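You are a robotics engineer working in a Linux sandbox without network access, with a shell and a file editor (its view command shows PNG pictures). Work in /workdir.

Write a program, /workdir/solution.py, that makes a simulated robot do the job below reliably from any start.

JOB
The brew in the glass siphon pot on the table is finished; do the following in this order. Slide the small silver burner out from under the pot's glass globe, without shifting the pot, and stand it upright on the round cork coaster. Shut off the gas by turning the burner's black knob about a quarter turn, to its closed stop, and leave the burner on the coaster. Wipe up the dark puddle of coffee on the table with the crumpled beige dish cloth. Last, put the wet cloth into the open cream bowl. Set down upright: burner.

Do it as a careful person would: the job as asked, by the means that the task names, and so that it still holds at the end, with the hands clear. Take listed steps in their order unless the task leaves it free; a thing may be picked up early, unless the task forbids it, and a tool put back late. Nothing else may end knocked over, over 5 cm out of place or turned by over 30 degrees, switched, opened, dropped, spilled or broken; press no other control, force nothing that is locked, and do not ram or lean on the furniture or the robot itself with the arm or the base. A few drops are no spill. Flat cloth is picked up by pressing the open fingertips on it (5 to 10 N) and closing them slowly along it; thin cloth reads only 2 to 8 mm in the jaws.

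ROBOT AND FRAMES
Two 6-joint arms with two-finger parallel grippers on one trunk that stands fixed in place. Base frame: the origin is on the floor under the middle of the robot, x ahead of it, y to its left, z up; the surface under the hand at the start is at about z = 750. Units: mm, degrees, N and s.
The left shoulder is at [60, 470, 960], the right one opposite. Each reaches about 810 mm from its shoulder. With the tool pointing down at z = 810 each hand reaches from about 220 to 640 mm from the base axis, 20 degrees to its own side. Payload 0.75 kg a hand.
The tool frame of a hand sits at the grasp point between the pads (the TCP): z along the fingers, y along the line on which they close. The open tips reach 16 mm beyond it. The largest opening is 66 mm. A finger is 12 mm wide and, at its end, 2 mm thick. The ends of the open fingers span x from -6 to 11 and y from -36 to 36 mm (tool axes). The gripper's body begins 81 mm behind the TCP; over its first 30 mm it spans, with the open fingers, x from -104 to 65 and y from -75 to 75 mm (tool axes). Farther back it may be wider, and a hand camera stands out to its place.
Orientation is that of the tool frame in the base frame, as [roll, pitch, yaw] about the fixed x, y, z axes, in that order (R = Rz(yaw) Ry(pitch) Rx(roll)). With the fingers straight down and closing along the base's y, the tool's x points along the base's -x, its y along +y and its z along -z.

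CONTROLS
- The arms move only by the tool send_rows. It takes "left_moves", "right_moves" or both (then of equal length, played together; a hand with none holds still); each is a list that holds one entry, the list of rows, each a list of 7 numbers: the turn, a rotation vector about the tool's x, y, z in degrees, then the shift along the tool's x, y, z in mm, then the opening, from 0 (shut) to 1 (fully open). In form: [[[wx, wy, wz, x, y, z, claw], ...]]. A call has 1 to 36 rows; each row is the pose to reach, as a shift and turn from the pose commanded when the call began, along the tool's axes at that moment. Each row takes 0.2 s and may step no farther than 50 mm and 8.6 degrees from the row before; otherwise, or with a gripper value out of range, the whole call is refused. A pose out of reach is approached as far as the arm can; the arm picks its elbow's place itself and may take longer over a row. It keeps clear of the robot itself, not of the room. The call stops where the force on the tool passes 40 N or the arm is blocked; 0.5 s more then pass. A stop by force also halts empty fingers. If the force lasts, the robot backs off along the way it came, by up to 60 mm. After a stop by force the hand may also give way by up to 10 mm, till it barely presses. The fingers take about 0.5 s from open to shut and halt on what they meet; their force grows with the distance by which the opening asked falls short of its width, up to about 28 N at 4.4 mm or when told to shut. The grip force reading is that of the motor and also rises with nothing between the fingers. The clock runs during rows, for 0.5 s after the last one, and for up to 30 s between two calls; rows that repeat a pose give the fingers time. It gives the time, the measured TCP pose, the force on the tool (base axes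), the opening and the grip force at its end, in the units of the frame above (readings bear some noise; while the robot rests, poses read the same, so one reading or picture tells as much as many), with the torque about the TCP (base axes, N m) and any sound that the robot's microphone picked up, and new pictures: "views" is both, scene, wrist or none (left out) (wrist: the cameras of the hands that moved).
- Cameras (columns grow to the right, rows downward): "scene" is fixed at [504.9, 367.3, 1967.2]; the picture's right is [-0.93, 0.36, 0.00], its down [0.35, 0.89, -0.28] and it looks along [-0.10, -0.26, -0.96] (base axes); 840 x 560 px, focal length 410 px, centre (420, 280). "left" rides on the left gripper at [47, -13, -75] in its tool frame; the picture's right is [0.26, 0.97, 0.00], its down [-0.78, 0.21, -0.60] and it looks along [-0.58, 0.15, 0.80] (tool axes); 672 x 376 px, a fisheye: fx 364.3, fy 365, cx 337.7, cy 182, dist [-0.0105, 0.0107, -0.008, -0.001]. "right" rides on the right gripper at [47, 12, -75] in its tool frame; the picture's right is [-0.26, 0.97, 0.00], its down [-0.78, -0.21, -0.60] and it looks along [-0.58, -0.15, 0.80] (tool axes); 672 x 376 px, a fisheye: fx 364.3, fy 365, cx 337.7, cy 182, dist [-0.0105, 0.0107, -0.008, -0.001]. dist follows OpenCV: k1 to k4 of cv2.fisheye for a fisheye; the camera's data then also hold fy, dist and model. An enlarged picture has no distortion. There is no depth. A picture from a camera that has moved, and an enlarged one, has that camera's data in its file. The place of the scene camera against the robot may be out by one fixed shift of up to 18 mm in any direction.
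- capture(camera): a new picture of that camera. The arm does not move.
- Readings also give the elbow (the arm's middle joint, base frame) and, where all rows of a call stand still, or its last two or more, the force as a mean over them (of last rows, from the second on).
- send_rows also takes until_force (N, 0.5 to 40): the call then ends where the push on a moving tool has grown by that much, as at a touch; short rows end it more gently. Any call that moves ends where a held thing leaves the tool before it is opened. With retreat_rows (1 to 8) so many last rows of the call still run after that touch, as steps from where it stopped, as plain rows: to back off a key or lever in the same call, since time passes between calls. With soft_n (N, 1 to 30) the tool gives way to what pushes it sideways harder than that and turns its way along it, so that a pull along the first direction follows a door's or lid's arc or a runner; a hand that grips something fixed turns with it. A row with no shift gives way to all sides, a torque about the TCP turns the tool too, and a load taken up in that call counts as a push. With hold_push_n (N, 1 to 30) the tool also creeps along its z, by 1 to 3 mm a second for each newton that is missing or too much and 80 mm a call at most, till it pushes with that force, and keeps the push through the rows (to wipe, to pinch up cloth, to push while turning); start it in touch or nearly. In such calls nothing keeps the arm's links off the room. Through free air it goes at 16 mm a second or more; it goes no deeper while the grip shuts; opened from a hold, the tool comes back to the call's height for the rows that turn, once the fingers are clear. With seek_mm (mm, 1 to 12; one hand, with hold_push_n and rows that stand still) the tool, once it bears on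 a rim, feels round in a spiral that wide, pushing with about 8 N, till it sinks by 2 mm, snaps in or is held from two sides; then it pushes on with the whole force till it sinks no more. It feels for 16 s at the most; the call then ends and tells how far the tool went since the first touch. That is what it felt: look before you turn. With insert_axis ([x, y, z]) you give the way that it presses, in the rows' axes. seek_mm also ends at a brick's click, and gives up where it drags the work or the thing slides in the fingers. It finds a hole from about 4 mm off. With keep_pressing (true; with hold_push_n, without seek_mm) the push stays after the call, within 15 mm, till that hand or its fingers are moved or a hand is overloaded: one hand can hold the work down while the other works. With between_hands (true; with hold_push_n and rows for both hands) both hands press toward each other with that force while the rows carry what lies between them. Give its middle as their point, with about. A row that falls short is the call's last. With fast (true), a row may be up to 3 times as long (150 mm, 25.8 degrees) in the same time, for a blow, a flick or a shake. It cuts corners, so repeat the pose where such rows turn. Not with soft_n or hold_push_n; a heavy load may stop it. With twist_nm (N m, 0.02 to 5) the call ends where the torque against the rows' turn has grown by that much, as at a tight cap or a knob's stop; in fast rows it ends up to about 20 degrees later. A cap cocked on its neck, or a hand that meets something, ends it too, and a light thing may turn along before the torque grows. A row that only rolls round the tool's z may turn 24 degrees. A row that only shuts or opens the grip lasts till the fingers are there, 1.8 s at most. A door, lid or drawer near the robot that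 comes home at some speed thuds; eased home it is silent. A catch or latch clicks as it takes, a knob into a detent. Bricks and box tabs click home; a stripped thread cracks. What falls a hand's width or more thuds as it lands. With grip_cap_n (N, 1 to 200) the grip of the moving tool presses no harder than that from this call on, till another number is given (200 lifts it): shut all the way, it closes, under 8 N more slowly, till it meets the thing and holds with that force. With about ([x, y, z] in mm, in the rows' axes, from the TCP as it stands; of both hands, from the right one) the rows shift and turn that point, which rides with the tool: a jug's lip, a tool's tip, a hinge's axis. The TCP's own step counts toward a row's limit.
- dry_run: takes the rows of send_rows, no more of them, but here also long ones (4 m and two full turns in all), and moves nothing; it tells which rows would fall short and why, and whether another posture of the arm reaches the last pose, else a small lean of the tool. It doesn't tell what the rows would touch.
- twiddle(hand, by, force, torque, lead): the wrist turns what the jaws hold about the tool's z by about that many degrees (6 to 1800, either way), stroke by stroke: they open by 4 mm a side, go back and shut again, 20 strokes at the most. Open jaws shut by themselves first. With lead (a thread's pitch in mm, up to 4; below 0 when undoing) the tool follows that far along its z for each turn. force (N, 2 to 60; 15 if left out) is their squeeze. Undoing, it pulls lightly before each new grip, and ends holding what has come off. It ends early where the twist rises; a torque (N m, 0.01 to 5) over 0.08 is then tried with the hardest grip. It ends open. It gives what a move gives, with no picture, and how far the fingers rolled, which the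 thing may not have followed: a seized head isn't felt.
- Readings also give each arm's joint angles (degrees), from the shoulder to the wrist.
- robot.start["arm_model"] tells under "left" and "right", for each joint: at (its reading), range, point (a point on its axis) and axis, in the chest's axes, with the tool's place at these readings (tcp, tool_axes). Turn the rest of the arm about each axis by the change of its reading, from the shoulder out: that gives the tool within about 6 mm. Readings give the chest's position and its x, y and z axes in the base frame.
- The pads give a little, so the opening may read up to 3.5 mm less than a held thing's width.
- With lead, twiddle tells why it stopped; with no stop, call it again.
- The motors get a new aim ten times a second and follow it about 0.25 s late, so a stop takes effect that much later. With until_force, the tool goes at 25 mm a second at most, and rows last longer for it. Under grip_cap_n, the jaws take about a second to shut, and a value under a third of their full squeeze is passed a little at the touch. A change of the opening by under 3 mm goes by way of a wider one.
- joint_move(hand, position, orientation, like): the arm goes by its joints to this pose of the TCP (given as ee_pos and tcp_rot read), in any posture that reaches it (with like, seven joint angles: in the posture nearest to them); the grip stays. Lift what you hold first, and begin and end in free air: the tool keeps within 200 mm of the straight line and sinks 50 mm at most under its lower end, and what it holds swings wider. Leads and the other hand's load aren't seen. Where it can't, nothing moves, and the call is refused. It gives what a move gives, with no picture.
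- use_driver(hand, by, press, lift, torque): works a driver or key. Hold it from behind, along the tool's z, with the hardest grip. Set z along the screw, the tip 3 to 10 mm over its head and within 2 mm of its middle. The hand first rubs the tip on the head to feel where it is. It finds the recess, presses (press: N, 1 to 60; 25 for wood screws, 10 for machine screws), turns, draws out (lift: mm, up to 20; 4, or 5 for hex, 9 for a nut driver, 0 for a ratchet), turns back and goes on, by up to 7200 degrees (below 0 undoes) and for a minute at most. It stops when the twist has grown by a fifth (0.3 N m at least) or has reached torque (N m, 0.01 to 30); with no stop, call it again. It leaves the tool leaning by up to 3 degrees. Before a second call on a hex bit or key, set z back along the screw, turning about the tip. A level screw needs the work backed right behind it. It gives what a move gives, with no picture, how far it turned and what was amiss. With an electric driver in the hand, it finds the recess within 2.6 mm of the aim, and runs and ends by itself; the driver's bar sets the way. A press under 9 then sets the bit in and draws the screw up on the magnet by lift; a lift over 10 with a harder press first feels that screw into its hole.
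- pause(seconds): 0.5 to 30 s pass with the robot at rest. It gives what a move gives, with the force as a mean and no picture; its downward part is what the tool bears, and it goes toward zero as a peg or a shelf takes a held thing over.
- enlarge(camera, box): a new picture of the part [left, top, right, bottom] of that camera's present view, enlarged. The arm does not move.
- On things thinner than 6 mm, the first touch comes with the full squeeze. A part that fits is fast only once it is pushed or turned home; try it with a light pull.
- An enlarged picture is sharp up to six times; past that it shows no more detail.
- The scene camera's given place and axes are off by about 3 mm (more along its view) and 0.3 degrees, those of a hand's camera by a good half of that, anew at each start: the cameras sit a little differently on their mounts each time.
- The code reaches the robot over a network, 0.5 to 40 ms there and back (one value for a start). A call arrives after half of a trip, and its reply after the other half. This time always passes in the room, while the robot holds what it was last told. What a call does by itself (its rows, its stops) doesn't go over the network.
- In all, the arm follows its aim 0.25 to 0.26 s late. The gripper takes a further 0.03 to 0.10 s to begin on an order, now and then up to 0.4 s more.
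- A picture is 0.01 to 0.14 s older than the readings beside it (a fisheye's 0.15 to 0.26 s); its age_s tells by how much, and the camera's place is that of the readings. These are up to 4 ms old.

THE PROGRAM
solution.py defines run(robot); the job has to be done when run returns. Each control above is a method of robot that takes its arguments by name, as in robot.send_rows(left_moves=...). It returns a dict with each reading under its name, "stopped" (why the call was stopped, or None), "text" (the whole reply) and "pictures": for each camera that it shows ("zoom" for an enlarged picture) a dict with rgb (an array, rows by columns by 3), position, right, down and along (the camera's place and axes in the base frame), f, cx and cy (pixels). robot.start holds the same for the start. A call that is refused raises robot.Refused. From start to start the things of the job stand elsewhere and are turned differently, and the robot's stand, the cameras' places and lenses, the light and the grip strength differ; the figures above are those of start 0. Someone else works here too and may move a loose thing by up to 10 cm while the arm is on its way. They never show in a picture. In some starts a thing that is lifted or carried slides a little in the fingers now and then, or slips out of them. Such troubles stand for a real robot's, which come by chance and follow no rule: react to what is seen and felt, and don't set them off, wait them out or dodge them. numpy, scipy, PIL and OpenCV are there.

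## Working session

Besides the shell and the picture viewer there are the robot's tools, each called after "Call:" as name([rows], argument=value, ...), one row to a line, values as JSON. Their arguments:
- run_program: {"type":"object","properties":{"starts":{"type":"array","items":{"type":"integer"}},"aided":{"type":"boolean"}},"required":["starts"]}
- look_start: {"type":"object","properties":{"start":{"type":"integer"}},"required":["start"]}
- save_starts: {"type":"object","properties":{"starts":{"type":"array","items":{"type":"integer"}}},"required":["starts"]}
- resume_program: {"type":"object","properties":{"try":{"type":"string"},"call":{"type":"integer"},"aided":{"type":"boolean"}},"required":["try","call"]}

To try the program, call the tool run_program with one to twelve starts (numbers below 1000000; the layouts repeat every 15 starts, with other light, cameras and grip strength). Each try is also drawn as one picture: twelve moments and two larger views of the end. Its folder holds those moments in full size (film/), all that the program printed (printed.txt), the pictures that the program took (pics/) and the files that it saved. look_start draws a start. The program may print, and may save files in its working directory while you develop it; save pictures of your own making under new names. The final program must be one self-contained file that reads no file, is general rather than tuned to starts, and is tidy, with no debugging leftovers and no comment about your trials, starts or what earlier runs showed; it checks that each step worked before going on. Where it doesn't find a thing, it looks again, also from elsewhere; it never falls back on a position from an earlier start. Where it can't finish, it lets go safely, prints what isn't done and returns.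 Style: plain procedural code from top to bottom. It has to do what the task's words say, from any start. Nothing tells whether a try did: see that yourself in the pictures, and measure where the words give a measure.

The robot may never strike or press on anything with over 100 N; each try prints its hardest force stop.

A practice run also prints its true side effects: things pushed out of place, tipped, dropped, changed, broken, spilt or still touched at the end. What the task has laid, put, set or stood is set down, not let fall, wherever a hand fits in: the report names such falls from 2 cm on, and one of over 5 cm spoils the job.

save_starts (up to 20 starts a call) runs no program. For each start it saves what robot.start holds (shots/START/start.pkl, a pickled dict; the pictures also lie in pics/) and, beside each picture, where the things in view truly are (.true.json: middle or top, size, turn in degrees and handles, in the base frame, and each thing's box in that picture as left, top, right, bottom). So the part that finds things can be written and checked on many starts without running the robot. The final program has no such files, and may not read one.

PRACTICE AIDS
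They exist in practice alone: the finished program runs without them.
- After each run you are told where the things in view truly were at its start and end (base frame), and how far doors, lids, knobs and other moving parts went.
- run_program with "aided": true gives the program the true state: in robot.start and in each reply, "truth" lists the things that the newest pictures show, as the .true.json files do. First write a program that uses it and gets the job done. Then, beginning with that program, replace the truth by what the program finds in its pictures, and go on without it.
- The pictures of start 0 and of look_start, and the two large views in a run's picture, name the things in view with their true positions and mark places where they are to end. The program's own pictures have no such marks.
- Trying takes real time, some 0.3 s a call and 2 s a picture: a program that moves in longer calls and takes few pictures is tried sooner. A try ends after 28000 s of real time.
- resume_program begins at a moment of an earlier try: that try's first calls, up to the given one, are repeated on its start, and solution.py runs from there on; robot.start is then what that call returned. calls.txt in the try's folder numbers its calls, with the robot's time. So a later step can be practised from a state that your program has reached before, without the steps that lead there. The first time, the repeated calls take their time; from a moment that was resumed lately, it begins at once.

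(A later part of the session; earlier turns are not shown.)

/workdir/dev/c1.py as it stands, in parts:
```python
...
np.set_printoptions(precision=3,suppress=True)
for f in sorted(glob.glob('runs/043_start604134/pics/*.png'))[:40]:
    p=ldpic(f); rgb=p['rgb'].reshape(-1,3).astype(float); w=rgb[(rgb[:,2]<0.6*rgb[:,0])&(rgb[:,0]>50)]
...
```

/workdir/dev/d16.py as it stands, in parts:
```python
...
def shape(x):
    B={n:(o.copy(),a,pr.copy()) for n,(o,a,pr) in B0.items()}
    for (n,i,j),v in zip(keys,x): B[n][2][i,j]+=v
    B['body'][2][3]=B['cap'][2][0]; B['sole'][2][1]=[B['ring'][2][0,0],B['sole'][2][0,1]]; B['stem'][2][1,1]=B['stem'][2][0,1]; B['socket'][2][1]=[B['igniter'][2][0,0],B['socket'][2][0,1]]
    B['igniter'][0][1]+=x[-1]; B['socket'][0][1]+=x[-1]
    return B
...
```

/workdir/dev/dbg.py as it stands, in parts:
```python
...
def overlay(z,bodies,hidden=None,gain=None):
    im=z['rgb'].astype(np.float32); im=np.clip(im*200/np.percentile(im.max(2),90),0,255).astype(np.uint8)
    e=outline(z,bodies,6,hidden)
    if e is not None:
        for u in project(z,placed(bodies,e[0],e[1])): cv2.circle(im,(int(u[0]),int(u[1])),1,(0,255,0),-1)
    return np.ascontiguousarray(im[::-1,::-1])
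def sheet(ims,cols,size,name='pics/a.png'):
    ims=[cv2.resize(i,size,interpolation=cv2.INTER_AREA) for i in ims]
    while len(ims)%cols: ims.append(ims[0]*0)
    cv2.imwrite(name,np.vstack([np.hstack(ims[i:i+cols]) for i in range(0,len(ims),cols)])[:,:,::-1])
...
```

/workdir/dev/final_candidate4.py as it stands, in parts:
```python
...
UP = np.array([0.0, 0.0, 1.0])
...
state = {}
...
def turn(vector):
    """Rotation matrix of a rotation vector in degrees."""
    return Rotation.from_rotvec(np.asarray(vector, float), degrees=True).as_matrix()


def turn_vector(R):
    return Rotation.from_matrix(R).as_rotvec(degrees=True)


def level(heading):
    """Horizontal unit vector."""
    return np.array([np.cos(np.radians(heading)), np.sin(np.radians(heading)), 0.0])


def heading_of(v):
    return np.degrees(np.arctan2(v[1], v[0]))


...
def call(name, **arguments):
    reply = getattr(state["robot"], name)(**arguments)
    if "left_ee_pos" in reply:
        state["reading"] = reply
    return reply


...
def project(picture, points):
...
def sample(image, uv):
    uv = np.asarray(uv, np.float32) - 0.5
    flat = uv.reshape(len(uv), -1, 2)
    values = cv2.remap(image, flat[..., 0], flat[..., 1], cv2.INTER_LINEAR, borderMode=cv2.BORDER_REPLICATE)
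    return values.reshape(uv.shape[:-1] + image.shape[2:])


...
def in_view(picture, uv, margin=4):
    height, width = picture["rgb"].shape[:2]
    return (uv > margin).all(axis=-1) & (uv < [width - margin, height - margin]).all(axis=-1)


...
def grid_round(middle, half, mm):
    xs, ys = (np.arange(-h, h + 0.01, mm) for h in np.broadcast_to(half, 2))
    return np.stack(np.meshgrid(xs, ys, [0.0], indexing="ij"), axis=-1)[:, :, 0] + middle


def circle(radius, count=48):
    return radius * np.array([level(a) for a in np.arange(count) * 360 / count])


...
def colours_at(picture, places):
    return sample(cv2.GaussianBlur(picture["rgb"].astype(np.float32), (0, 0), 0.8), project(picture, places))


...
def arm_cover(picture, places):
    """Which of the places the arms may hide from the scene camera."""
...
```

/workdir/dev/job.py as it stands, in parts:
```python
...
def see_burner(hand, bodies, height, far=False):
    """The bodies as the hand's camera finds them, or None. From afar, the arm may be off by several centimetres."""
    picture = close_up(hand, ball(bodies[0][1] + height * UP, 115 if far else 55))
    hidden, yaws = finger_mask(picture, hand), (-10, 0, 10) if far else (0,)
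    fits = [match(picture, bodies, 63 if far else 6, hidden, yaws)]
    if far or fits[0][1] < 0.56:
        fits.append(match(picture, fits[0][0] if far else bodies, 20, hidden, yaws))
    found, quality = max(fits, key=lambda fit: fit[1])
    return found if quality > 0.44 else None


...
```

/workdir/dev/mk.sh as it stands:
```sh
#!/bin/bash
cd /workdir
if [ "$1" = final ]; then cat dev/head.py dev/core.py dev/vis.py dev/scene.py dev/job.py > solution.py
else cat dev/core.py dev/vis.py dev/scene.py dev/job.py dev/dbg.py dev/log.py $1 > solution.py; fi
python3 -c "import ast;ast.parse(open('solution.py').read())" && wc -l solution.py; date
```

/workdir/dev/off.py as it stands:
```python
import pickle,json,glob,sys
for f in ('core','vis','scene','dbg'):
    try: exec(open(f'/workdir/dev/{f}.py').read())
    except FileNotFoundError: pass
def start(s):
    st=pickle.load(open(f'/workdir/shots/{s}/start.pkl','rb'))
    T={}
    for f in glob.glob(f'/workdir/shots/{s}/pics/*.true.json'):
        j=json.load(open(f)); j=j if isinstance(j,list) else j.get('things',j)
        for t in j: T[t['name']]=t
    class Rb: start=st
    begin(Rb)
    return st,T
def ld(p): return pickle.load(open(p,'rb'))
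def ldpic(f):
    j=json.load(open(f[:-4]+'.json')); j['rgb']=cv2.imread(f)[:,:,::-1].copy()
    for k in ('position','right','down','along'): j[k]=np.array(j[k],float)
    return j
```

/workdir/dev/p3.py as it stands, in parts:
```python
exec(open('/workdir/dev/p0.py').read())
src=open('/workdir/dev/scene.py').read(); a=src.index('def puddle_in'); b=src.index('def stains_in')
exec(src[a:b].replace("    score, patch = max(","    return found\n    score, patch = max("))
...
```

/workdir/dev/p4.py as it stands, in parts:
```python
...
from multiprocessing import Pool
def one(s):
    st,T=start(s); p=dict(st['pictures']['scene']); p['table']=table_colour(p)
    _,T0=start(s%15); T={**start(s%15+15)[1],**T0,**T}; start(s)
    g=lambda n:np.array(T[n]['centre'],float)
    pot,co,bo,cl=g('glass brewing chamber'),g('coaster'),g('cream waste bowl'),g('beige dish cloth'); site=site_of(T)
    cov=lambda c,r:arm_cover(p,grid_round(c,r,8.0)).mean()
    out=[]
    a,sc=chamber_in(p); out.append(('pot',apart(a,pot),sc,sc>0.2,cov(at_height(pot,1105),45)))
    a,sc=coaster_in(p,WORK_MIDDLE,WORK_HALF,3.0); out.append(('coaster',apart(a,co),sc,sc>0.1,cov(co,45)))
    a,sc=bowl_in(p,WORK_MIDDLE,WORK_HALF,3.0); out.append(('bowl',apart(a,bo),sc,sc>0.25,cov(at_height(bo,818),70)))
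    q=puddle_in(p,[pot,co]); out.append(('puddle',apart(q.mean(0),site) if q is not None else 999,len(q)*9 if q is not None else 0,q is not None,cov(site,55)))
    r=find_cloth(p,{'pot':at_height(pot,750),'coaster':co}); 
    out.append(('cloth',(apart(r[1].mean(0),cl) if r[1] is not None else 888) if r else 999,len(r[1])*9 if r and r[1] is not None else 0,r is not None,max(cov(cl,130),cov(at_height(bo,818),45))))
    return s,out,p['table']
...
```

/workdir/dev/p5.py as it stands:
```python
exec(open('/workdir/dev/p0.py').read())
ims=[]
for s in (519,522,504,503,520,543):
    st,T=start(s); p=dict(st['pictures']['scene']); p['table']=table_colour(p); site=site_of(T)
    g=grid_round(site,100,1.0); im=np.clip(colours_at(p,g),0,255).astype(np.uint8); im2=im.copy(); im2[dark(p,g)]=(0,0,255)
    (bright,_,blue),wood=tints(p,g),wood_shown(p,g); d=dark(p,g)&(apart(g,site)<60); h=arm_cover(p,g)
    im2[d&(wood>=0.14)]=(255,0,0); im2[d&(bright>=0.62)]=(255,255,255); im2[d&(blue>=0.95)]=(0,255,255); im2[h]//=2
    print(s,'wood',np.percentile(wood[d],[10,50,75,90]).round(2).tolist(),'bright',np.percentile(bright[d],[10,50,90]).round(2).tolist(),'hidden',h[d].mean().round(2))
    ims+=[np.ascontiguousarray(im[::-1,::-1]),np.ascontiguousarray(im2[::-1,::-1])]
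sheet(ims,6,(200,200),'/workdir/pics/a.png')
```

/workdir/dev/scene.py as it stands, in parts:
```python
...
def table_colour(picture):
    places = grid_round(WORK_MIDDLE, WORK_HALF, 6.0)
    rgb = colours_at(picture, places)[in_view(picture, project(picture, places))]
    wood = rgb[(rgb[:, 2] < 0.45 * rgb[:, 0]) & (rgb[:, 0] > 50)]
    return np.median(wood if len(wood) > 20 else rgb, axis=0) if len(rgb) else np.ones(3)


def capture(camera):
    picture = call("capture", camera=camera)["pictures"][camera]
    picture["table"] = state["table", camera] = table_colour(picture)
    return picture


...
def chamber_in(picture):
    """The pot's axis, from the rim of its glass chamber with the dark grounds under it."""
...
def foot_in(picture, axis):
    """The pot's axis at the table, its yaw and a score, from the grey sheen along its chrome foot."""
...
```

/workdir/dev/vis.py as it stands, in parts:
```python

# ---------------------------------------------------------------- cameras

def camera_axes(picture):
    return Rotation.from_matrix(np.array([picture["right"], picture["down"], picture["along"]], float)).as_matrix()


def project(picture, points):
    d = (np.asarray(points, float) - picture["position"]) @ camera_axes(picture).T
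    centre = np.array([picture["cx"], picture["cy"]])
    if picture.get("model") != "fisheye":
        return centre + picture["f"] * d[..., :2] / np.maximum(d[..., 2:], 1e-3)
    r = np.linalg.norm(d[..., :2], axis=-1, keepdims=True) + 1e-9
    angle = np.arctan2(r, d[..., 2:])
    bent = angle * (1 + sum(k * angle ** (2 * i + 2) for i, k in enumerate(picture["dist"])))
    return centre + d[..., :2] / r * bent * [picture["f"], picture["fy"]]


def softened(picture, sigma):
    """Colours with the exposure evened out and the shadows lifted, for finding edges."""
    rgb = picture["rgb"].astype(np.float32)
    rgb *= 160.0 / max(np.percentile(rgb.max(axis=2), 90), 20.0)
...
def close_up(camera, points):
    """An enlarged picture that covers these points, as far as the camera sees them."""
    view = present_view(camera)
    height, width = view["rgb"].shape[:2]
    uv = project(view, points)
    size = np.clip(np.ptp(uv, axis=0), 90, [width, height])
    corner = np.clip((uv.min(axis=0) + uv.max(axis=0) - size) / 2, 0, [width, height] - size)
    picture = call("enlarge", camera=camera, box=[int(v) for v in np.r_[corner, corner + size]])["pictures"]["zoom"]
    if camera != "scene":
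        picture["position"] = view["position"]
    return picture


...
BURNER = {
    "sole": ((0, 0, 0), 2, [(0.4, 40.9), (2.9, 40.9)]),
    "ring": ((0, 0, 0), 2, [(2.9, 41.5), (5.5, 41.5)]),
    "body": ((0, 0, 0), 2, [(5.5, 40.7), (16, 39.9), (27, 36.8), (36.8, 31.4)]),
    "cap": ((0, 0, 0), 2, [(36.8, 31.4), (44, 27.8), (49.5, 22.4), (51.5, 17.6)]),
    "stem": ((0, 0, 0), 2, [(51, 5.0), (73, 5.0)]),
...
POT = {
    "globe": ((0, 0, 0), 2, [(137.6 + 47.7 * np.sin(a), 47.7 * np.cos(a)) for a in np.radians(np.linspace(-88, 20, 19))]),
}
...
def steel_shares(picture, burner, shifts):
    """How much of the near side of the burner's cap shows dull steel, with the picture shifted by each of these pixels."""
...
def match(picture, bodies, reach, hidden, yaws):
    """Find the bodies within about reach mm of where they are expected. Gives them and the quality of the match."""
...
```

```bash
cd /workdir; cat > dev/c5.py <<'EOF'
exec(open('/workdir/dev/off.py').read())
import re,os
W=pickle.load(open('dev/woods.pkl','rb')); NOM=np.array([1,0.633,0.252])
np.set_printoptions(precision=3,suppress=True)
out={}
for s in range(500,560):
    st,T=start(s); p=dict(st['pictures']['scene']); gain=NOM/np.r_[1,W[s][:2]]
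    for n,key,off,r in (('bowl','cream waste bowl',0,30),('cloth','beige dish cloth',0,50),('cork','coaster',0,35)):
        if key not in T: continue
        pl=grid_round(np.array(T[key]['centre'],float),r,3.0)
        if arm_cover(p,pl).any(): continue
        c=np.median(colours_at(p,pl).reshape(-1,3),axis=0); d=c*gain
        out.setdefault(n,[]).append([c[2]/c[1],d[2]/d[1]])
for n,v in out.items(): print(n,len(v),'blue raw/bal mean',np.mean(v,0),'sd',np.std(v,0))
rows=[]
for f in sorted(glob.glob('runs/*/see*.pkl')):
    d=ld(f); s=int(re.findall(r'start(\d+)',f)[0])
    if d['q']<0.5 or s not in W: continue
    z=d['z']; _,p,R=d['b'][0]
    hand='right' if z['position'][1]<p[1] else 'left'
    gain=NOM/np.r_[1,W[s][4:6] if hand=='right' else W[s][2:4]]
    toward=heading_of((z['position']-p)@R)
    pts=np.array([r*level(toward+a)+h*UP for a in range(-64,65,16) for h,r in ((44,27.8),(47,25),(49.5,22.4))])
    c=np.median(sample(cv2.GaussianBlur(z['rgb'].astype(np.float32),(0,0),1.5),project(z,pts@R.T+p)[:,None])[:,0],axis=0); e=c*gain
    rows.append([hand=='right',s,c[1]/c[0],c[2]/c[0],e[1]/e[0],e[2]/e[0]])
A=np.array(rows)
for h in (1,0):
    B=A[A[:,0]==h]; print('right' if h else 'left',len(B),len(set(B[:,1])),'mean',B[:,2:].mean(0),'sd',B[:,2:].std(0)); print(np.percentile(B[:,2:],[0,2,50,98,100],axis=0))
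EOF
python3 dev/c5.py
```

```text
bowl 58 blue raw/bal mean [0.819 0.82 ] sd [0.019 0.014]
cloth 54 blue raw/bal mean [0.758 0.761] sd [0.016 0.013]
cork 47 blue raw/bal mean [0.649 0.648] sd [0.015 0.011]
right 383 34 mean [0.803 0.618 0.808 0.631] sd [0.072 0.081 0.065 0.073]
[[0.512 0.367 0.541 0.413]
 [0.636 0.464 0.65  0.491]
 [0.812 0.614 0.821 0.629]
 [0.92  0.769 0.913 0.769]
 [1.099 1.132 1.088 1.132]]
left 377 34 mean [0.857 0.702 0.853 0.686] sd [0.036 0.048 0.029 0.038]
[[0.765 0.573 0.785 0.578]
 [0.779 0.594 0.799 0.609]
 [0.862 0.704 0.853 0.683]
 [0.92  0.797 0.914 0.772]
 [0.965 0.848 0.948 0.852]]
```

```bash
cd /workdir; python3 - <<'EOF'
import re
v=open('dev/vis.py').read()
v=v.replace('''# ---------------------------------------------------------------- cameras

def camera_axes''','''# ---------------------------------------------------------------- cameras

WOOD = np.array([1.0, 0.633, 0.252])


def white_balance(picture):
    """Gains that take out a camera's colour cast, from the brightest wood that it shows, which is the table's."""
    rgb = cv2.blur(picture["rgb"].astype(np.float32), (5, 5))[::4, ::4].reshape(-1, 3)
    wood = rgb[(rgb[:, 2] < 0.62 * rgb[:, 0]) & (rgb[:, 0] > 40) & (rgb[:, 0] < 250)]
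    if len(wood) < 500:
        return np.ones(3)
    hues = (wood / wood[:, :1])[wood[:, 0] > 0.75 * np.percentile(wood[:, 0], 90)]
    return WOOD / np.median(hues[hues[:, 2] <= np.median(hues[:, 2])], axis=0)


def balanced(picture, camera):
    return dict(picture, rgb=picture["rgb"] * np.float32(white_balance(state["lens"][camera])))


def camera_axes''')
v=v.replace('''        picture["position"] = view["position"]
    return picture
''','''        picture["position"] = view["position"]
    return balanced(picture, camera)
''')
open('dev/vis.py','w').write(v)
s=open('dev/scene.py').read()
s=s.replace('''    picture = call("capture", camera=camera)["pictures"][camera]
''','''    picture = balanced(call("capture", camera=camera)["pictures"][camera], camera)
''')
open('dev/scene.py','w').write(s)
EOF
cat > dev/c6.py <<'EOF'
exec(open('/workdir/dev/off.py').read()); exec(open('/workdir/dev/job.py').read())
D='runs/043_start604134/pics/'
start(509); state['lens']={c:ldpic(D+f'000_{c}.png') for c in ('scene','left','right')}
for c in state['lens']: print(c,np.round(white_balance(state['lens'][c]),3).tolist())
p=balanced(ldpic(D+'006_scene.png'),'scene'); p['table']=table_colour(p); a,sc=chamber_in(p)
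z=dict(balanced(ldpic(D+'007_zoom.png'),'scene'),table=p['table']); a,yaw,sc=foot_in(z,a); print(a,yaw,sc)
exp=[(parts,a,turn(UP*yaw)) for parts in (BURNER,POT)]; ims=[]
for n in ('012','015','058','052'):
    for bal in (0,1):
        z=ldpic(D+n+'_zoom.png'); z=balanced(z,'right') if bal else z
        hid=np.zeros(z['rgb'].shape[:2],np.uint8)
        f=[match(z,exp,63,hid,(-10,0,10))]; f.append(match(z,f[0][0],20,hid,(-10,0,10))); b,q=max(f,key=lambda f:f[1])
        print(n,bal,'q %.2f'%q,'moved',b[0][1]-a,turn_vector(b[0][2]),'steel',steel_shares(z,b[0],np.zeros((1,2))))
        ims.append(overlay(z,b))
sheet(ims[0::2]+ims[1::2],4,(340,340))
EOF
python3 dev/c6.py; grep -h "reach 63" runs/0[23]*/log.txt runs/04*/log.txt | awk '$7>0.44' | sed 's/.*moved//' | tr -d '[]' | awk '{print sqrt($1*$1+$2*$2+$3*$3)}' | sort -n | awk '{a[NR]=$1} END{print NR,a[int(NR/2)],a[int(NR*.9)],a[NR-3],a[NR-2],a[NR-1],a[NR]}'
```

```text
scene [1.0, 1.035, 1.072]
left [1.0, 1.036, 1.054]
right [1.0, 0.758, 0.632]
[534.2  18.7 750. ] 0.5 1.988608731239829
012 0 q 0.25 moved [ 37.  -31.3  37.9] [-0.7 -1.7  8.6] steel [0.4]
012 1 q 0.62 moved [-9.9 16.7  2.5] [-2.5 -2.9  2.2] steel [0.8]
015 0 q 0.20 moved [-15.3   5.4  11.8] [ -5.8  -3.8 -10.8] steel [0.3]
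015 1 q 0.74 moved [-11.5  18.    2. ] [-2.1 -3.2  2.9] steel [0.8]
058 0 q 0.30 moved [11.9 52.  39.2] [-1.  -4.   3.5] steel [0.7]
058 1 q 0.67 moved [-9.7 15.8  2.9] [-3.1 -2.3  1.7] steel [0.9]
052 0 q 0.18 moved [ 39.8 -29.2  38. ] [-0.8 -2.1  6.1] steel [0.3]
052 1 q 0.60 moved [-9.8 16.8  2.4] [-2.5 -2.8  2.2] steel [0.8]
60 16.6382 29.7928 34.3425 44.3724 56.194 63.4921
```

View /workdir/pics/a.png

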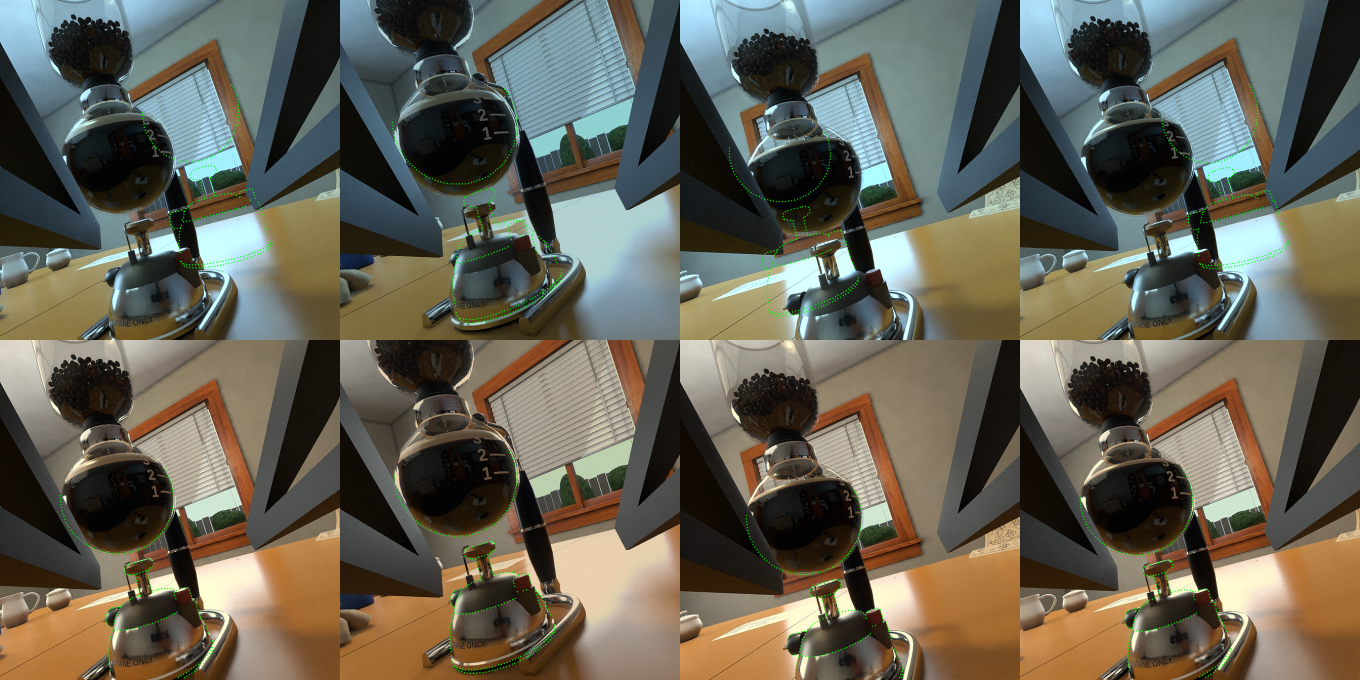

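```bash
cd /workdir; grep -H "reach 63" runs/0[23]*/log.txt runs/04*/log.txt | awk '$7>0.44' | python3 -c "
import sys,re,numpy as np
for l in sys.stdin:
    v=np.array(re.findall(r'-?\d+\.?\d*',l.split('moved')[1])[:3],float)
    if np.linalg.norm(v)>33: print(l.strip())
"
sed -e "s/p=dict(st\['pictures'\]\['scene'\]); p\['table'\]/p=castpic(st); p['table']/" -e "s/^def one(s):/CAST=np.array([float(x) for x in os.environ.get('CAST','1,1,1').split(',')])\ndef castpic(st):\n    p=dict(st['pictures']['scene']); p['rgb']=np.clip(p['rgb']*CAST,0,255).astype(np.uint8); state['lens']['scene']=p; return balanced(p,'scene') if os.environ.get('BAL','1')=='1' else p\ndef one(s):/" -e 's/Pool(4)/Pool(2)/' dev/p4.py > dev/p5.py
(time BAL=0 python3 dev/p5.py 500 560) 2>&1 | grep -v '^$\|user\|sys'; echo BALANCED; python3 dev/p5.py 500 560
```

```text
runs/024_start10/log.txt:  10.7 match 1 reach 63 q 0.57 [564.2  54.7 745.1] [-2.3 -1.3  4.4] moved [-26.7  35.1  -4.9]
runs/024_start9/log.txt: 127.1 match 11 reach 63 q 0.72 [323.  -69.4 770.5] [ -1.8   2.1 -13.1] moved [61.  10.  14.5]
runs/025_start51/log.txt: 132.1 match 12 reach 63 q 0.73 [ 314.4 -123.8  766.4] [ -2.1  -3.4 -22. ] moved [54.4 -9.5 10.4]
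runs/026_start71/log.txt: 140.6 match 11 reach 63 q 0.75 [ 256.8 -120.6  761.8] [ -0.5   1.3 -24.9] moved [33.6 -4.1  5.8]
== pot
  good 60 [[1.0, 4.39, 9.22, 16.03], [0.29, 0.31, 0.34, 0.43]]
== coaster
  good 60 [[2.83, 3.96, 7.94, 19.92], [0.23, 0.45, 0.68, 0.74]]
== bowl
  good 59 [[1.0, 2.71, 7.81, 21.93], [0.49, 0.63, 0.69, 0.75]]
== puddle
  miss 544 d 999 sc 0.00 cover 0.02 [205. 127.  53.]
  good 39 [[1.75, 3.79, 7.03, 15.37], [4311.0, 4437.0, 4563.0, 4770.0]]
== cloth
  good 48 [[2.31, 9.97, 16.46, 28.16], [36531.0, 36709.2, 37359.0, 41040.0]]
[[153.  98.  41.]
 [177. 113.  48.]
 [206. 133.  59.]]
real	0m29.353s
BALANCED
== pot
  good 60 [[1.0, 4.39, 9.14, 16.03], [0.29, 0.31, 0.34, 0.44]]
== coaster
  good 60 [[2.83, 3.96, 7.71, 19.92], [0.23, 0.45, 0.68, 0.73]]
== bowl
  good 59 [[1.0, 2.83, 7.81, 21.93], [0.49, 0.64, 0.68, 0.74]]
== puddle
  miss 544 d 999 sc 0.00 cover 0.02 [205. 129.  54.]
  good 39 [[1.75, 3.53, 6.96, 15.44], [4014.0, 4426.2, 4563.0, 4770.0]]
== cloth
  good 48 [[2.29, 9.97, 16.47, 28.1], [36531.0, 36707.4, 37336.5, 41049.0]]
[[153.  98.  41.]
 [177. 113.  47.]
 [206. 132.  55.]]
```

```bash
cd /workdir; for c in 0.76,1.0,1.2 1.1,0.94,0.88; do for b in 0 1; do echo "#### CAST $c BAL $b"; CAST=$c BAL=$b python3 dev/p5.py 500 560 | grep -v '^ *\[\|miss' | cut -c1-90 | awk '/FALSE/{n++;next}{print} END{print "false:",n+0}'; done; done
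```

```text
#### CAST 0.76,1.0,1.2 BAL 0
== pot
  good 60 [[1.0, 4.47, 9.22, 16.03], [0.32, 0.33, 0.37, 0.44]]
== coaster
  good 52 [[2.24, 3.21, 8.06, 17.46], [0.15, 0.23, 0.4, 0.66]]
== bowl
  good 8 [[1.0, 3.43, 9.95, 14.87], [0.25, 0.26, 0.27, 0.31]]
== puddle
  good 34 [[1.64, 3.98, 7.19, 13.59], [4419.0, 4475.7, 4581.0, 4770.0]]
== cloth
false: 2
#### CAST 0.76,1.0,1.2 BAL 1
== pot
  good 60 [[1.0, 4.39, 9.22, 16.03], [0.29, 0.3, 0.34, 0.41]]
== coaster
  good 60 [[2.83, 3.96, 7.71, 19.92], [0.23, 0.45, 0.68, 0.74]]
== bowl
  good 59 [[1.0, 2.71, 7.81, 21.93], [0.49, 0.65, 0.7, 0.74]]
== puddle
  good 39 [[1.75, 3.54, 7.04, 15.54], [3546.0, 4363.2, 4572.0, 4770.0]]
== cloth
  good 48 [[2.32, 9.9, 16.5, 28.12], [36522.0, 36765.9, 37350.0, 41067.0]]
false: 0
#### CAST 1.1,0.94,0.88 BAL 0
== pot
  good 60 [[1.0, 4.39, 9.14, 16.03], [0.28, 0.3, 0.33, 0.42]]
== coaster
  good 60 [[2.83, 3.96, 7.71, 19.92], [0.22, 0.44, 0.66, 0.72]]
== bowl
  good 59 [[1.0, 2.71, 7.81, 21.93], [0.51, 0.69, 0.74, 0.76]]
== puddle
  good 39 [[1.75, 3.57, 7.03, 18.29], [3429.0, 4206.6, 4545.0, 4761.0]]
== cloth
  good 48 [[5.88, 9.31, 16.43, 28.15], [36162.0, 36679.5, 37300.5, 44613.0]]
false: 0
#### CAST 1.1,0.94,0.88 BAL 1
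== pot
  good 60 [[1.0, 4.39, 9.22, 16.03], [0.29, 0.31, 0.34, 0.44]]
== coaster
  good 60 [[2.83, 3.96, 7.71, 19.92], [0.23, 0.45, 0.68, 0.74]]
== bowl
  good 59 [[1.0, 2.83, 7.81, 21.93], [0.51, 0.65, 0.72, 0.76]]
== puddle
  good 39 [[1.75, 3.75, 7.01, 15.44], [4311.0, 4437.0, 4581.0, 4788.0]]
== cloth
  good 48 [[7.33, 10.13, 16.55, 28.25], [36450.0, 36889.2, 37552.5, 46413.0]]
false: 0Traceback (most recent call last):
  File "/workdir/dev/p5.py", line 29, in <module>
    print('  good',len(good),np.percentile(good,[0,10,50,100],axis=0).round(2).T.tolist())
                             ~~~~~~~~~~~~~^^^^^^^^^^^^^^^^^^^^^^^^^^^
    return _quantile_unchecked(
        a, q, axis, out, overwrite_input, method, keepdims, weights)
    return _ureduce(a,
                    func=_quantile_ureduce_func,
    ...<5 lines>...
                    overwrite_input=overwrite_input,
                    method=method)
    r = func(a, **kwargs)
    result = _quantile(arr,
                       quantiles=q,
    ...<2 lines>...
                       out=out,
                       weights=wgt)
    slices_having_nans = np.isnan(arr[-1, ...])
                                  ~~~^^^^^^^^^
IndexError: index -1 is out of bounds for axis 0 with size 0
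```

```bash
cd /workdir; cat > dev/c7.py <<'EOF'
exec(open('/workdir/dev/off.py').read())
import re,random
from multiprocessing import Pool
def one(f):
    d=ld(f); run=f.rsplit('/',1)[0]
    z=dict(d['z']); z.pop('steel',None); hand='right' if z['position'][1]<d['b0'][0][1][1] else 'left'
    try: state['lens']={hand:ldpic(f'{run}/pics/000_{hand}.png')}
    except Exception: return None
    b0=[(BURNER if 'cap' in pa else POT,p,R) for pa,p,R in d['b0']]
    a,qa=match(dict(z),b0,d['reach'],d['hid'],d['yaws']); b,qb=match(balanced(z,hand),b0,d['reach'],d['hid'],d['yaws'])
    return f,d['reach'],qa,qb,np.linalg.norm(a[0][1]-b[0][1])
fs=[f for f in sorted(glob.glob('runs/0[23]*/see*.pkl')) if int(f[5:8])>=24 and 'yaws' in ld(f)]
random.seed(1); fs=random.sample(fs,min(160,len(fs)))
with Pool(2) as P: R=[r for r in P.map(one,fs) if r]
A=np.array([r[1:] for r in R]); np.set_printoptions(precision=3)
print(len(A),'mean q',A[:,1:3].mean(0),'accepted',(A[:,1:3]>0.44).sum(0))
for r in R:
    if (r[2]>0.44)!=(r[3]>0.44) or (r[4]>2 and max(r[2:4])>0.44): print(r[0],r[1],'%.2f %.2f %.1f'%r[2:])
EOF
time python3 dev/c7.py
```

```text
160 mean q [0.726 0.725] accepted [159 159]
runs/025_start56/see11.pkl 63 0.61 0.47 15.3
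real	5m59.063s
user	11m17.402s
sys	0m16.226s
```

```bash
cd /workdir; cmp solution.py dev/final_candidate4.py && echo "solution.py is candidate4"; grep -n "balanced\|white_balance" dev/{core,vis,scene,job}.py; sed -n '/^def knob_pose/,/^def see_knob/p' dev/job.py; grep -n "match 1[0-3] " runs/025_start56/log.txt; cat dev/ends.py
```

```text
solution.py is candidate4
dev/vis.py:8:def white_balance(picture):
dev/vis.py:18:def balanced(picture, camera):
dev/vis.py:19:    return dict(picture, rgb=picture["rgb"] * np.float32(white_balance(state["lens"][camera])))
dev/vis.py:113:    return balanced(picture, camera)
dev/scene.py:39:    picture = balanced(call("capture", camera=camera)["pictures"][camera], camera)
def knob_pose(burner, back, roll):
    """The left hand's pose for pinching the knob, drawn back by some mm and rolled about the knob's axis."""
    _, p, R = burner
    axes = R @ turn([0, -roll, 0]) @ tool_axes(-90, 25)
    return p + R @ [0, 38.8 + back, 39 + 0.4 * back] - axes @ KNOB_IN_HAND, axes


def reach_for_knob(job):
    """Bring the left hand before the knob. Gives the burner as that hand's camera finds it, or None."""
    expected = (BURNER, job["burner"][0], turn(UP * job["burner"][1]))
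    swing_to("left", *KNOB_READY)
    p, R = knob_pose(expected, 110, 0)
    steer("left", at_height(p, 930), R)
    for back, roll in ((110, 0), (125, 10)):
        steer("left", *knob_pose(expected, back, roll), 1.0, rest=2)
        bodies = see_burner("left", [expected], 45, far=True)
        if bodies:
            return bodies[0]
    return None


def see_knob(burner):
75:  82.6 match 10 reach 6 q 0.78 [366.5 -39.9 742.6] [ -3.7   2.1 -21.9] moved [ 0.3 -0.6  0.1]
105: 119.7 match 11 reach 63 q 0.61 [ 254.6 -123.7  761. ] [ -0.4   0.8 -36. ] moved [28. -0.  5.]
106: 119.7 match 12 reach 20 q 0.72 [ 254.3 -124.2  761.1] [ -0.8   0.9 -28.1] moved [-0.2 -0.5  0. ]
110: 125.5 match 13 reach 6 q 0.80 [ 251.8 -121.6  761.5] [ -0.4   1.  -27.5] moved [-2.5  2.6  0.4]
exec(open('/workdir/dev/off.py').read())
ims=[]
for run in sorted(glob.glob('/workdir/runs/'+sys.argv[1]+'*')):
    fs=sorted(glob.glob(run+'/pics/*_scene.png')); a,b=ldpic(fs[0]),ldpic(fs[-1])
    s=int(run.split('start')[1])%15; st,T=start(s)
    pot=at_height(T['glass brewing chamber']['centre'],750); bowl=at_height(T['cream waste bowl']['centre'],810); site=pot+[-226,268,0]
    zs=[ldpic(f) for f in sorted(glob.glob(run+'/pics/*_zoom.png'))]
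    zs=[z for z in zs if z['position'][2]>1500 and np.linalg.norm(project(z,site)-[420,280])<110]
    def top(p,c,r):
        im=sample(p['rgb'],project(p,grid_round(c,r,r/100.)))[::-1,::-1].astype(np.float32)
        return np.ascontiguousarray(np.clip(im*1.25,0,255).astype(np.uint8))
    row=[top(zs[-1] if zs else b,site,110),top(b,bowl,130)]
    cv2.putText(row[0],run.split('start')[1],(4,18),0,0.6,(255,255,255),2); ims+=row
sheet(ims,6,(230,230),'/workdir/pics/a.png')
```

```bash
cd /workdir; python3 - <<'EOF'
j=open('dev/job.py').read()
a='''    return found if quality > 0.44 else None
'''
b='''    return found if quality > 0.44 and np.linalg.norm(found[0][1] - bodies[0][1]) < 75 else None
'''
assert j.count(a)==1
open('dev/job.py','w').write(j.replace(a,b))
EOF
dev/mk.sh final; cp solution.py dev/final_candidate5.py; diff dev/final_candidate4.py solution.py; python3 -m pyflakes solution.py 2>&1 | head
```

```text
1610 solution.py
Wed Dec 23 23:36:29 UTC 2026
250a251,267
> WOOD = np.array([1.0, 0.633, 0.252])
> 
> 
> def white_balance(picture):
>     """Gains that take out a camera's colour cast, from the brightest wood that it shows, which is the table's."""
>     rgb = cv2.blur(picture["rgb"].astype(np.float32), (5, 5))[::4, ::4].reshape(-1, 3)
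>     wood = rgb[(rgb[:, 2] < 0.62 * rgb[:, 0]) & (rgb[:, 0] > 40) & (rgb[:, 0] < 250)]
>     if len(wood) < 500:
>         return np.ones(3)
>     hues = (wood / wood[:, :1])[wood[:, 0] > 0.75 * np.percentile(wood[:, 0], 90)]
>     return WOOD / np.median(hues[hues[:, 2] <= np.median(hues[:, 2])], axis=0)
> 
> 
> def balanced(picture, camera):
>     return dict(picture, rgb=picture["rgb"] * np.float32(white_balance(state["lens"][camera])))
> 
> 
342c359
<     return picture
---
>     return balanced(picture, camera)
615c632
<     picture = call("capture", camera=camera)["pictures"][camera]
---
>     picture = balanced(call("capture", camera=camera)["pictures"][camera], camera)
954c971
<     return found if quality > 0.44 else None
---
>     return found if quality > 0.44 and np.linalg.norm(found[0][1] - bodies[0][1]) < 75 else None
python3.13: No module named pyflakes
```

Call:
run_program(starts=[604134,5029])

```text
start 604134: the program ran to its end; ended at 442 s after 263 calls; force stops 0; side effects: none; picture: runs/044_start604134/film.png
truly, at the start (base frame, mm): butane burner middle [530.0, 30.0, 792.0], turned -180.0 degrees; coaster middle [276.0, -69.0, 753.0], turned -69.0 degrees; gas knob middle [530.0, 67.0, 789.0], turned to 90.0 degrees (shut 0.0, open 120.0); beige dish cloth middle [496.0, 389.0, 761.0], its own corners [[521.0, 366.0, 753.0], [459.0, 255.0, 754.0], [369.0, 473.0, 754.0], [605.0, 488.0, 755.0]], 68% lying open; cream waste bowl middle [293.0, 630.0, 784.0], turned -152.0 degrees; glass brewing chamber middle [530.0, 30.0, 979.0], turned 180.0 degrees; igniter button middle [530.0, -3.0, 795.0], slid to -0.0 (shut 0.0, open 4.0); glass siphon pot middle [554.0, 30.0, 850.0], turned 180.0 degrees; paper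 towel middle [421.0, -233.0, 753.0], its own corners [[538.0, -204.0, 752.0], [342.0, -155.0, 760.0], [311.0, -265.0, 751.0], [514.0, -315.0, 751.0]], 93% lying open; bamboo stirring paddle middle [477.0, -246.0, 772.0], turned 142.0 degrees; black chamber stand middle [438.0, -264.0, 786.0], turned -180.0 degrees; black coffee scoop middle [370.0, -330.0, 756.0], turned 142.0 degrees; smoked plastic grounds cup middle [259.0, -321.0, 778.0], turned 172.0 degrees
truly, at the end (base frame, mm): butane burner middle [243.0, -84.0, 798.0], turned 154.0 degrees; coaster middle [243.0, -82.0, 753.0], turned -69.0 degrees; gas knob middle [259.0, -51.0, 795.0], turned to -0.0 degrees (shut 0.0, open 120.0); beige dish cloth middle [296.0, 637.0, 792.0], its own corners [[283.0, 668.0, 768.0], [255.0, 648.0, 770.0], [294.0, 598.0, 762.0], [285.0, 645.0, 760.0]], 20% lying open; cream waste bowl middle [293.0, 630.0, 784.0], turned -152.0 degrees; black chamber stand middle [438.0, -264.0, 786.0], turned -180.0 degrees; black coffee scoop middle [370.0, -330.0, 756.0], turned 142.0 degrees; bamboo stirring paddle middle [477.0, -246.0, 772.0], turned 142.0 degrees; paper towel middle [421.0, -233.0, 753.0], its own corners [[538.0, -204.0, 752.0], [342.0, -155.0, 760.0], [311.0, -265.0, 751.0], [514.0, -315.0, 751.0]], 93% lying open; smoked plastic grounds cup middle [259.0, -321.0, 778.0], turned 172.0 degrees; igniter button middle [228.0, -114.0, 801.0], slid to -0.0 (shut 0.0, open 4.0); glass brewing chamber middle [530.0, 30.0, 979.0], turned 180.0 degrees
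truly, parts that move: gas knob turns from 0 (shut) to 120 (open) degrees: 90 at the start, -0 to 90 on the way, -0 at the end; igniter button slides from 0 (shut) to 4 (open) mm: -0 at the start, -0 to -0 on the way, -0 at the end
The job is done.

start 5029: the program ran to its end; ended at 389 s after 227 calls; force stops 0; side effects: none; picture: runs/044_start5029/film.png
truly, at the start (base frame, mm): butane burner middle [530.0, 80.0, 792.0], turned -180.0 degrees; coaster middle [312.0, 4.0, 753.0], turned -138.0 degrees; beige dish cloth middle [496.0, 439.0, 761.0], its own corners [[521.0, 416.0, 753.0], [459.0, 305.0, 754.0], [369.0, 523.0, 754.0], [605.0, 538.0, 755.0]], 68% lying open; cream waste bowl middle [358.0, 684.0, 784.0], turned 120.0 degrees; glass brewing chamber middle [530.0, 80.0, 979.0], turned 180.0 degrees; paper towel middle [421.0, -183.0, 753.0], its own corners [[538.0, -154.0, 752.0], [342.0, -105.0, 760.0], [311.0, -215.0, 751.0], [514.0, -265.0, 751.0]], 93% lying open; bamboo stirring paddle middle [477.0, -196.0, 772.0], turned 142.0 degrees; black chamber stand middle [438.0, -214.0, 786.0], turned -180.0 degrees; black coffee scoop middle [370.0, -280.0, 756.0], turned 142.0 degrees; glass siphon pot middle [554.0, 80.0, 850.0], turned 180.0 degrees; smoked plastic grounds cup middle [259.0, -271.0, 778.0], turned 172.0 degrees
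truly, at the end (base frame, mm): butane burner middle [313.0, -3.0, 798.0], turned -178.0 degrees; coaster middle [313.0, -4.0, 753.0], turned -138.0 degrees; gas knob middle [312.0, 34.0, 795.0], turned to -0.0 degrees (shut 0.0, open 120.0); beige dish cloth middle [360.0, 690.0, 791.0], its own corners [[406.0, 698.0, 776.0], [324.0, 685.0, 763.0], [343.0, 658.0, 761.0], [368.0, 725.0, 771.0]], 17% lying open; cream waste bowl middle [358.0, 684.0, 784.0], turned 120.0 degrees; black coffee scoop middle [370.0, -280.0, 756.0], turned 142.0 degrees; black chamber stand middle [438.0, -214.0, 786.0], turned -180.0 degrees; bamboo stirring paddle middle [477.0, -196.0, 772.0], turned 142.0 degrees; smoked plastic grounds cup middle [259.0, -271.0, 778.0], turned 172.0 degrees; paper towel middle [421.0, -183.0, 753.0], its own corners [[538.0, -154.0, 752.0], [342.0, -105.0, 760.0], [311.0, -215.0, 751.0], [514.0, -265.0, 751.0]], 93% lying open; igniter button middle [314.0, -36.0, 801.0], slid to -0.0 (shut 0.0, open 4.0); glass brewing chamber middle [530.0, 80.0, 979.0], turned 180.0 degrees
truly, parts that move: gas knob turns from 0 (shut) to 120 (open) degrees: 90 at the start, -0 to 90 on the way, -0 at the end; igniter button slides from 0 (shut) to 4 (open) mm: -0 at the start, -0 to -0 on the way, -0 at the end
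The job is done.
```

```bash
cd /workdir; cat > dev/c8.py <<'EOF'
exec(open('/workdir/dev/off.py').read())
run=glob.glob('runs/'+sys.argv[1]+'*')[0]; c=np.array([float(sys.argv[2]),float(sys.argv[3]),756.]); ims=[]
for f in sorted(glob.glob(run+'/pics/*.png')):
    p=ldpic(f)
    if p['position'][2]<1500 or not in_view(p,project(p,c+circle(50,4))).all(): continue
    im=sample(p['rgb'],project(p,grid_round(c,110,1.0)))[::-1,::-1].astype(np.float32)
    im=np.ascontiguousarray(np.clip(im*1.25,0,255).astype(np.uint8)); cv2.circle(im,(110,110),50,(0,255,0),1)
    cv2.putText(im,f.split('/')[-1][:-4],(4,18),0,0.55,(255,255,255),2); ims.append(im)
sheet(ims[:18],6,(221,221))
EOF
python3 dev/c8.py 044_start604134 276 -69; sed -n 1,200p runs/044_start604134/calls.txt | awk 'NR%6==0' | cut -c1-90 | head -30
```

```text
6 6.5 s enlarge
12 20.2 s send_rows
18 28.9 s send_rows
24 40.5 s send_rows
30 49.8 s send_rows
36 53.0 s dry_run
42 60.1 s send_rows
48 68.5 s send_rows
54 79.9 s send_rows
60 92.1 s enlarge
66 102.3 s send_rows
72 112.7 s send_rows
78 120.0 s send_rows
84 135.1 s joint_move
90 148.5 s send_rows
96 156.6 s enlarge
102 165.8 s enlarge
108 174.0 s send_rows
114 184.8 s joint_move
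120 200.5 s enlarge
126 202.6 s dry_run
132 202.6 s dry_run
138 210.7 s enlarge
144 225.0 s send_rows
150 232.3 s dry_run
156 232.4 s dry_run
162 236.4 s send_rows
168 245.0 s send_rows
174 253.5 s send_rows
180 265.7 s send_rows
```

View /workdir/pics/a.png

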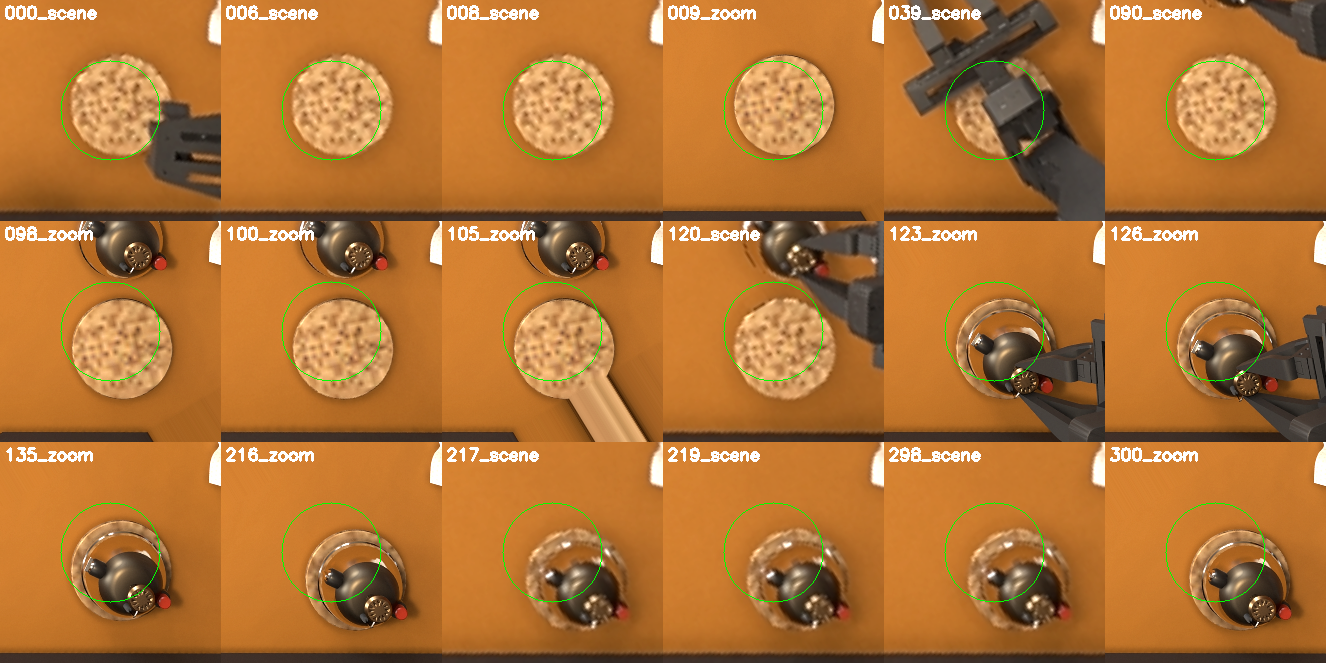

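```bash
cd /workdir; ls runs/044_start604134/pics/*.png | sed 's/.*\///' | tr '\n' ' '; echo; sed -n 25,105p runs/044_start604134/calls.txt | awk '{printf "%s:%s:%s ", $1,$2,substr($4,1,4)}'; ls runs/044_start604134/film; cat dev/zs.py; python3 dev/zs.py 044_start604134 10 106
```

```text
000_left.png 000_right.png 000_scene.png 001_zoom.png 002_zoom.png 006_scene.png 007_zoom.png 008_scene.png 009_zoom.png 012_zoom.png 015_zoom.png 023_zoom.png 027_zoom.png 039_scene.png 062_zoom.png 066_zoom.png 067_zoom.png 073_zoom.png 078_zoom.png 086_zoom.png 090_scene.png 098_zoom.png 100_zoom.png 104_zoom.png 105_zoom.png 112_zoom.png 114_zoom.png 116_zoom.png 120_scene.png 123_zoom.png 126_zoom.png 135_zoom.png 141_zoom.png 144_zoom.png 145_zoom.png 159_zoom.png 162_zoom.png 166_zoom.png 174_zoom.png 175_zoom.png 192_zoom.png 199_zoom.png 203_zoom.png 211_zoom.png 212_zoom.png 216_zoom.png 217_scene.png 219_scene.png 221_left.png 224_left.png 260_zoom.png 278_zoom.png 282_zoom.png 285_zoom.png 287_zoom.png 298_scene.png 299_zoom.png 300_zoom.png 
25:41.8:send 26:43.1:send 27:44.4:send 28:46.2:send 29:47.9:send 30:49.8:send 31:52.8:send 32:52.8:capt 33:53.0:dry_ 34:53.0:dry_ 35:53.0:dry_ 36:53.0:dry_ 37:53.0:dry_ 38:53.0:dry_ 39:56.2:send 40:57.5:send 41:58.8:send 42:60.1:send 43:61.5:send 44:63.2:send 45:64.5:send 46:65.8:send 47:67.2:send 48:68.5:send 49:70.2:send 50:71.9:send 51:73.4:send 52:73.5:enla 53:75.6:join 54:79.9:send 55:79.9:enla 56:85.7:enla 57:89.4:send 58:90.7:send 59:92.1:send 60:92.1:enla 61:95.3:send 62:96.7:send 63:98.0:send 64:98.0:enla 65:101.0:send 66:102.3:send 67:103.6:send 68:105.0:send 69:106.3:send 70:107.6:send 71:107.6:enla 72:112.7:send 73:114.6:send 74:114.6:capt 75:114.8:dry_ 76:117.5:send 77:118.3:join 78:120.0:send 79:121.7:send 80:123.3:send 81:123.3:enla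 82:127.3:join 83:127.3:enla 84:135.1:join 85:137.0:send 86:137.0:enla 87:142.2:enla 88:145.9:send 89:147.2:send 90:148.5:send 91:149.9:send 92:149.9:enla 93:153.3:send 94:153.3:enla 95:156.6:send 96:156.6:enla 97:161.3:send 98:162.8:send 99:162.8:capt 100:163.1:dry_ 101:165.8:send 102:165.8:enla 103:167.2:dry_ 104:168.9:send 105:168.9:enla 00_0s.png
01_20s.png
02_46s.png
03_70s.png
04_97s.png
05_122s.png
06_161s.png
07_200s.png
08_252s.png
09_311s.png
10_393s.png
11_442s.png
exec(open('/workdir/dev/off.py').read())
run=glob.glob('/workdir/runs/'+sys.argv[1])[0]; a,b=map(int,sys.argv[2:4])
num=lambda f:int(f.split('/')[-1].split('_')[0]); ims=[]
for f in sorted(glob.glob(run+'/pics/*_zoom.png'),key=num):
    if a<=num(f)<=b:
        p=ldpic(f); im=p['rgb'] if p['position'][2]>1500 else p['rgb'][::-1,::-1]
        im=cv2.resize(np.ascontiguousarray(im),(240,160),interpolation=cv2.INTER_AREA).astype(np.float32); im=np.clip(im*200/np.percentile(im.max(2),90),0,255).astype(np.uint8)
        cv2.putText(im,'%d %s'%(num(f),p['position'].round().astype(int).tolist()),(2,12),0,0.4,(0,255,0),1); ims.append(im)
sheet(ims,5,(240,160),'/workdir/pics/a.png')
```

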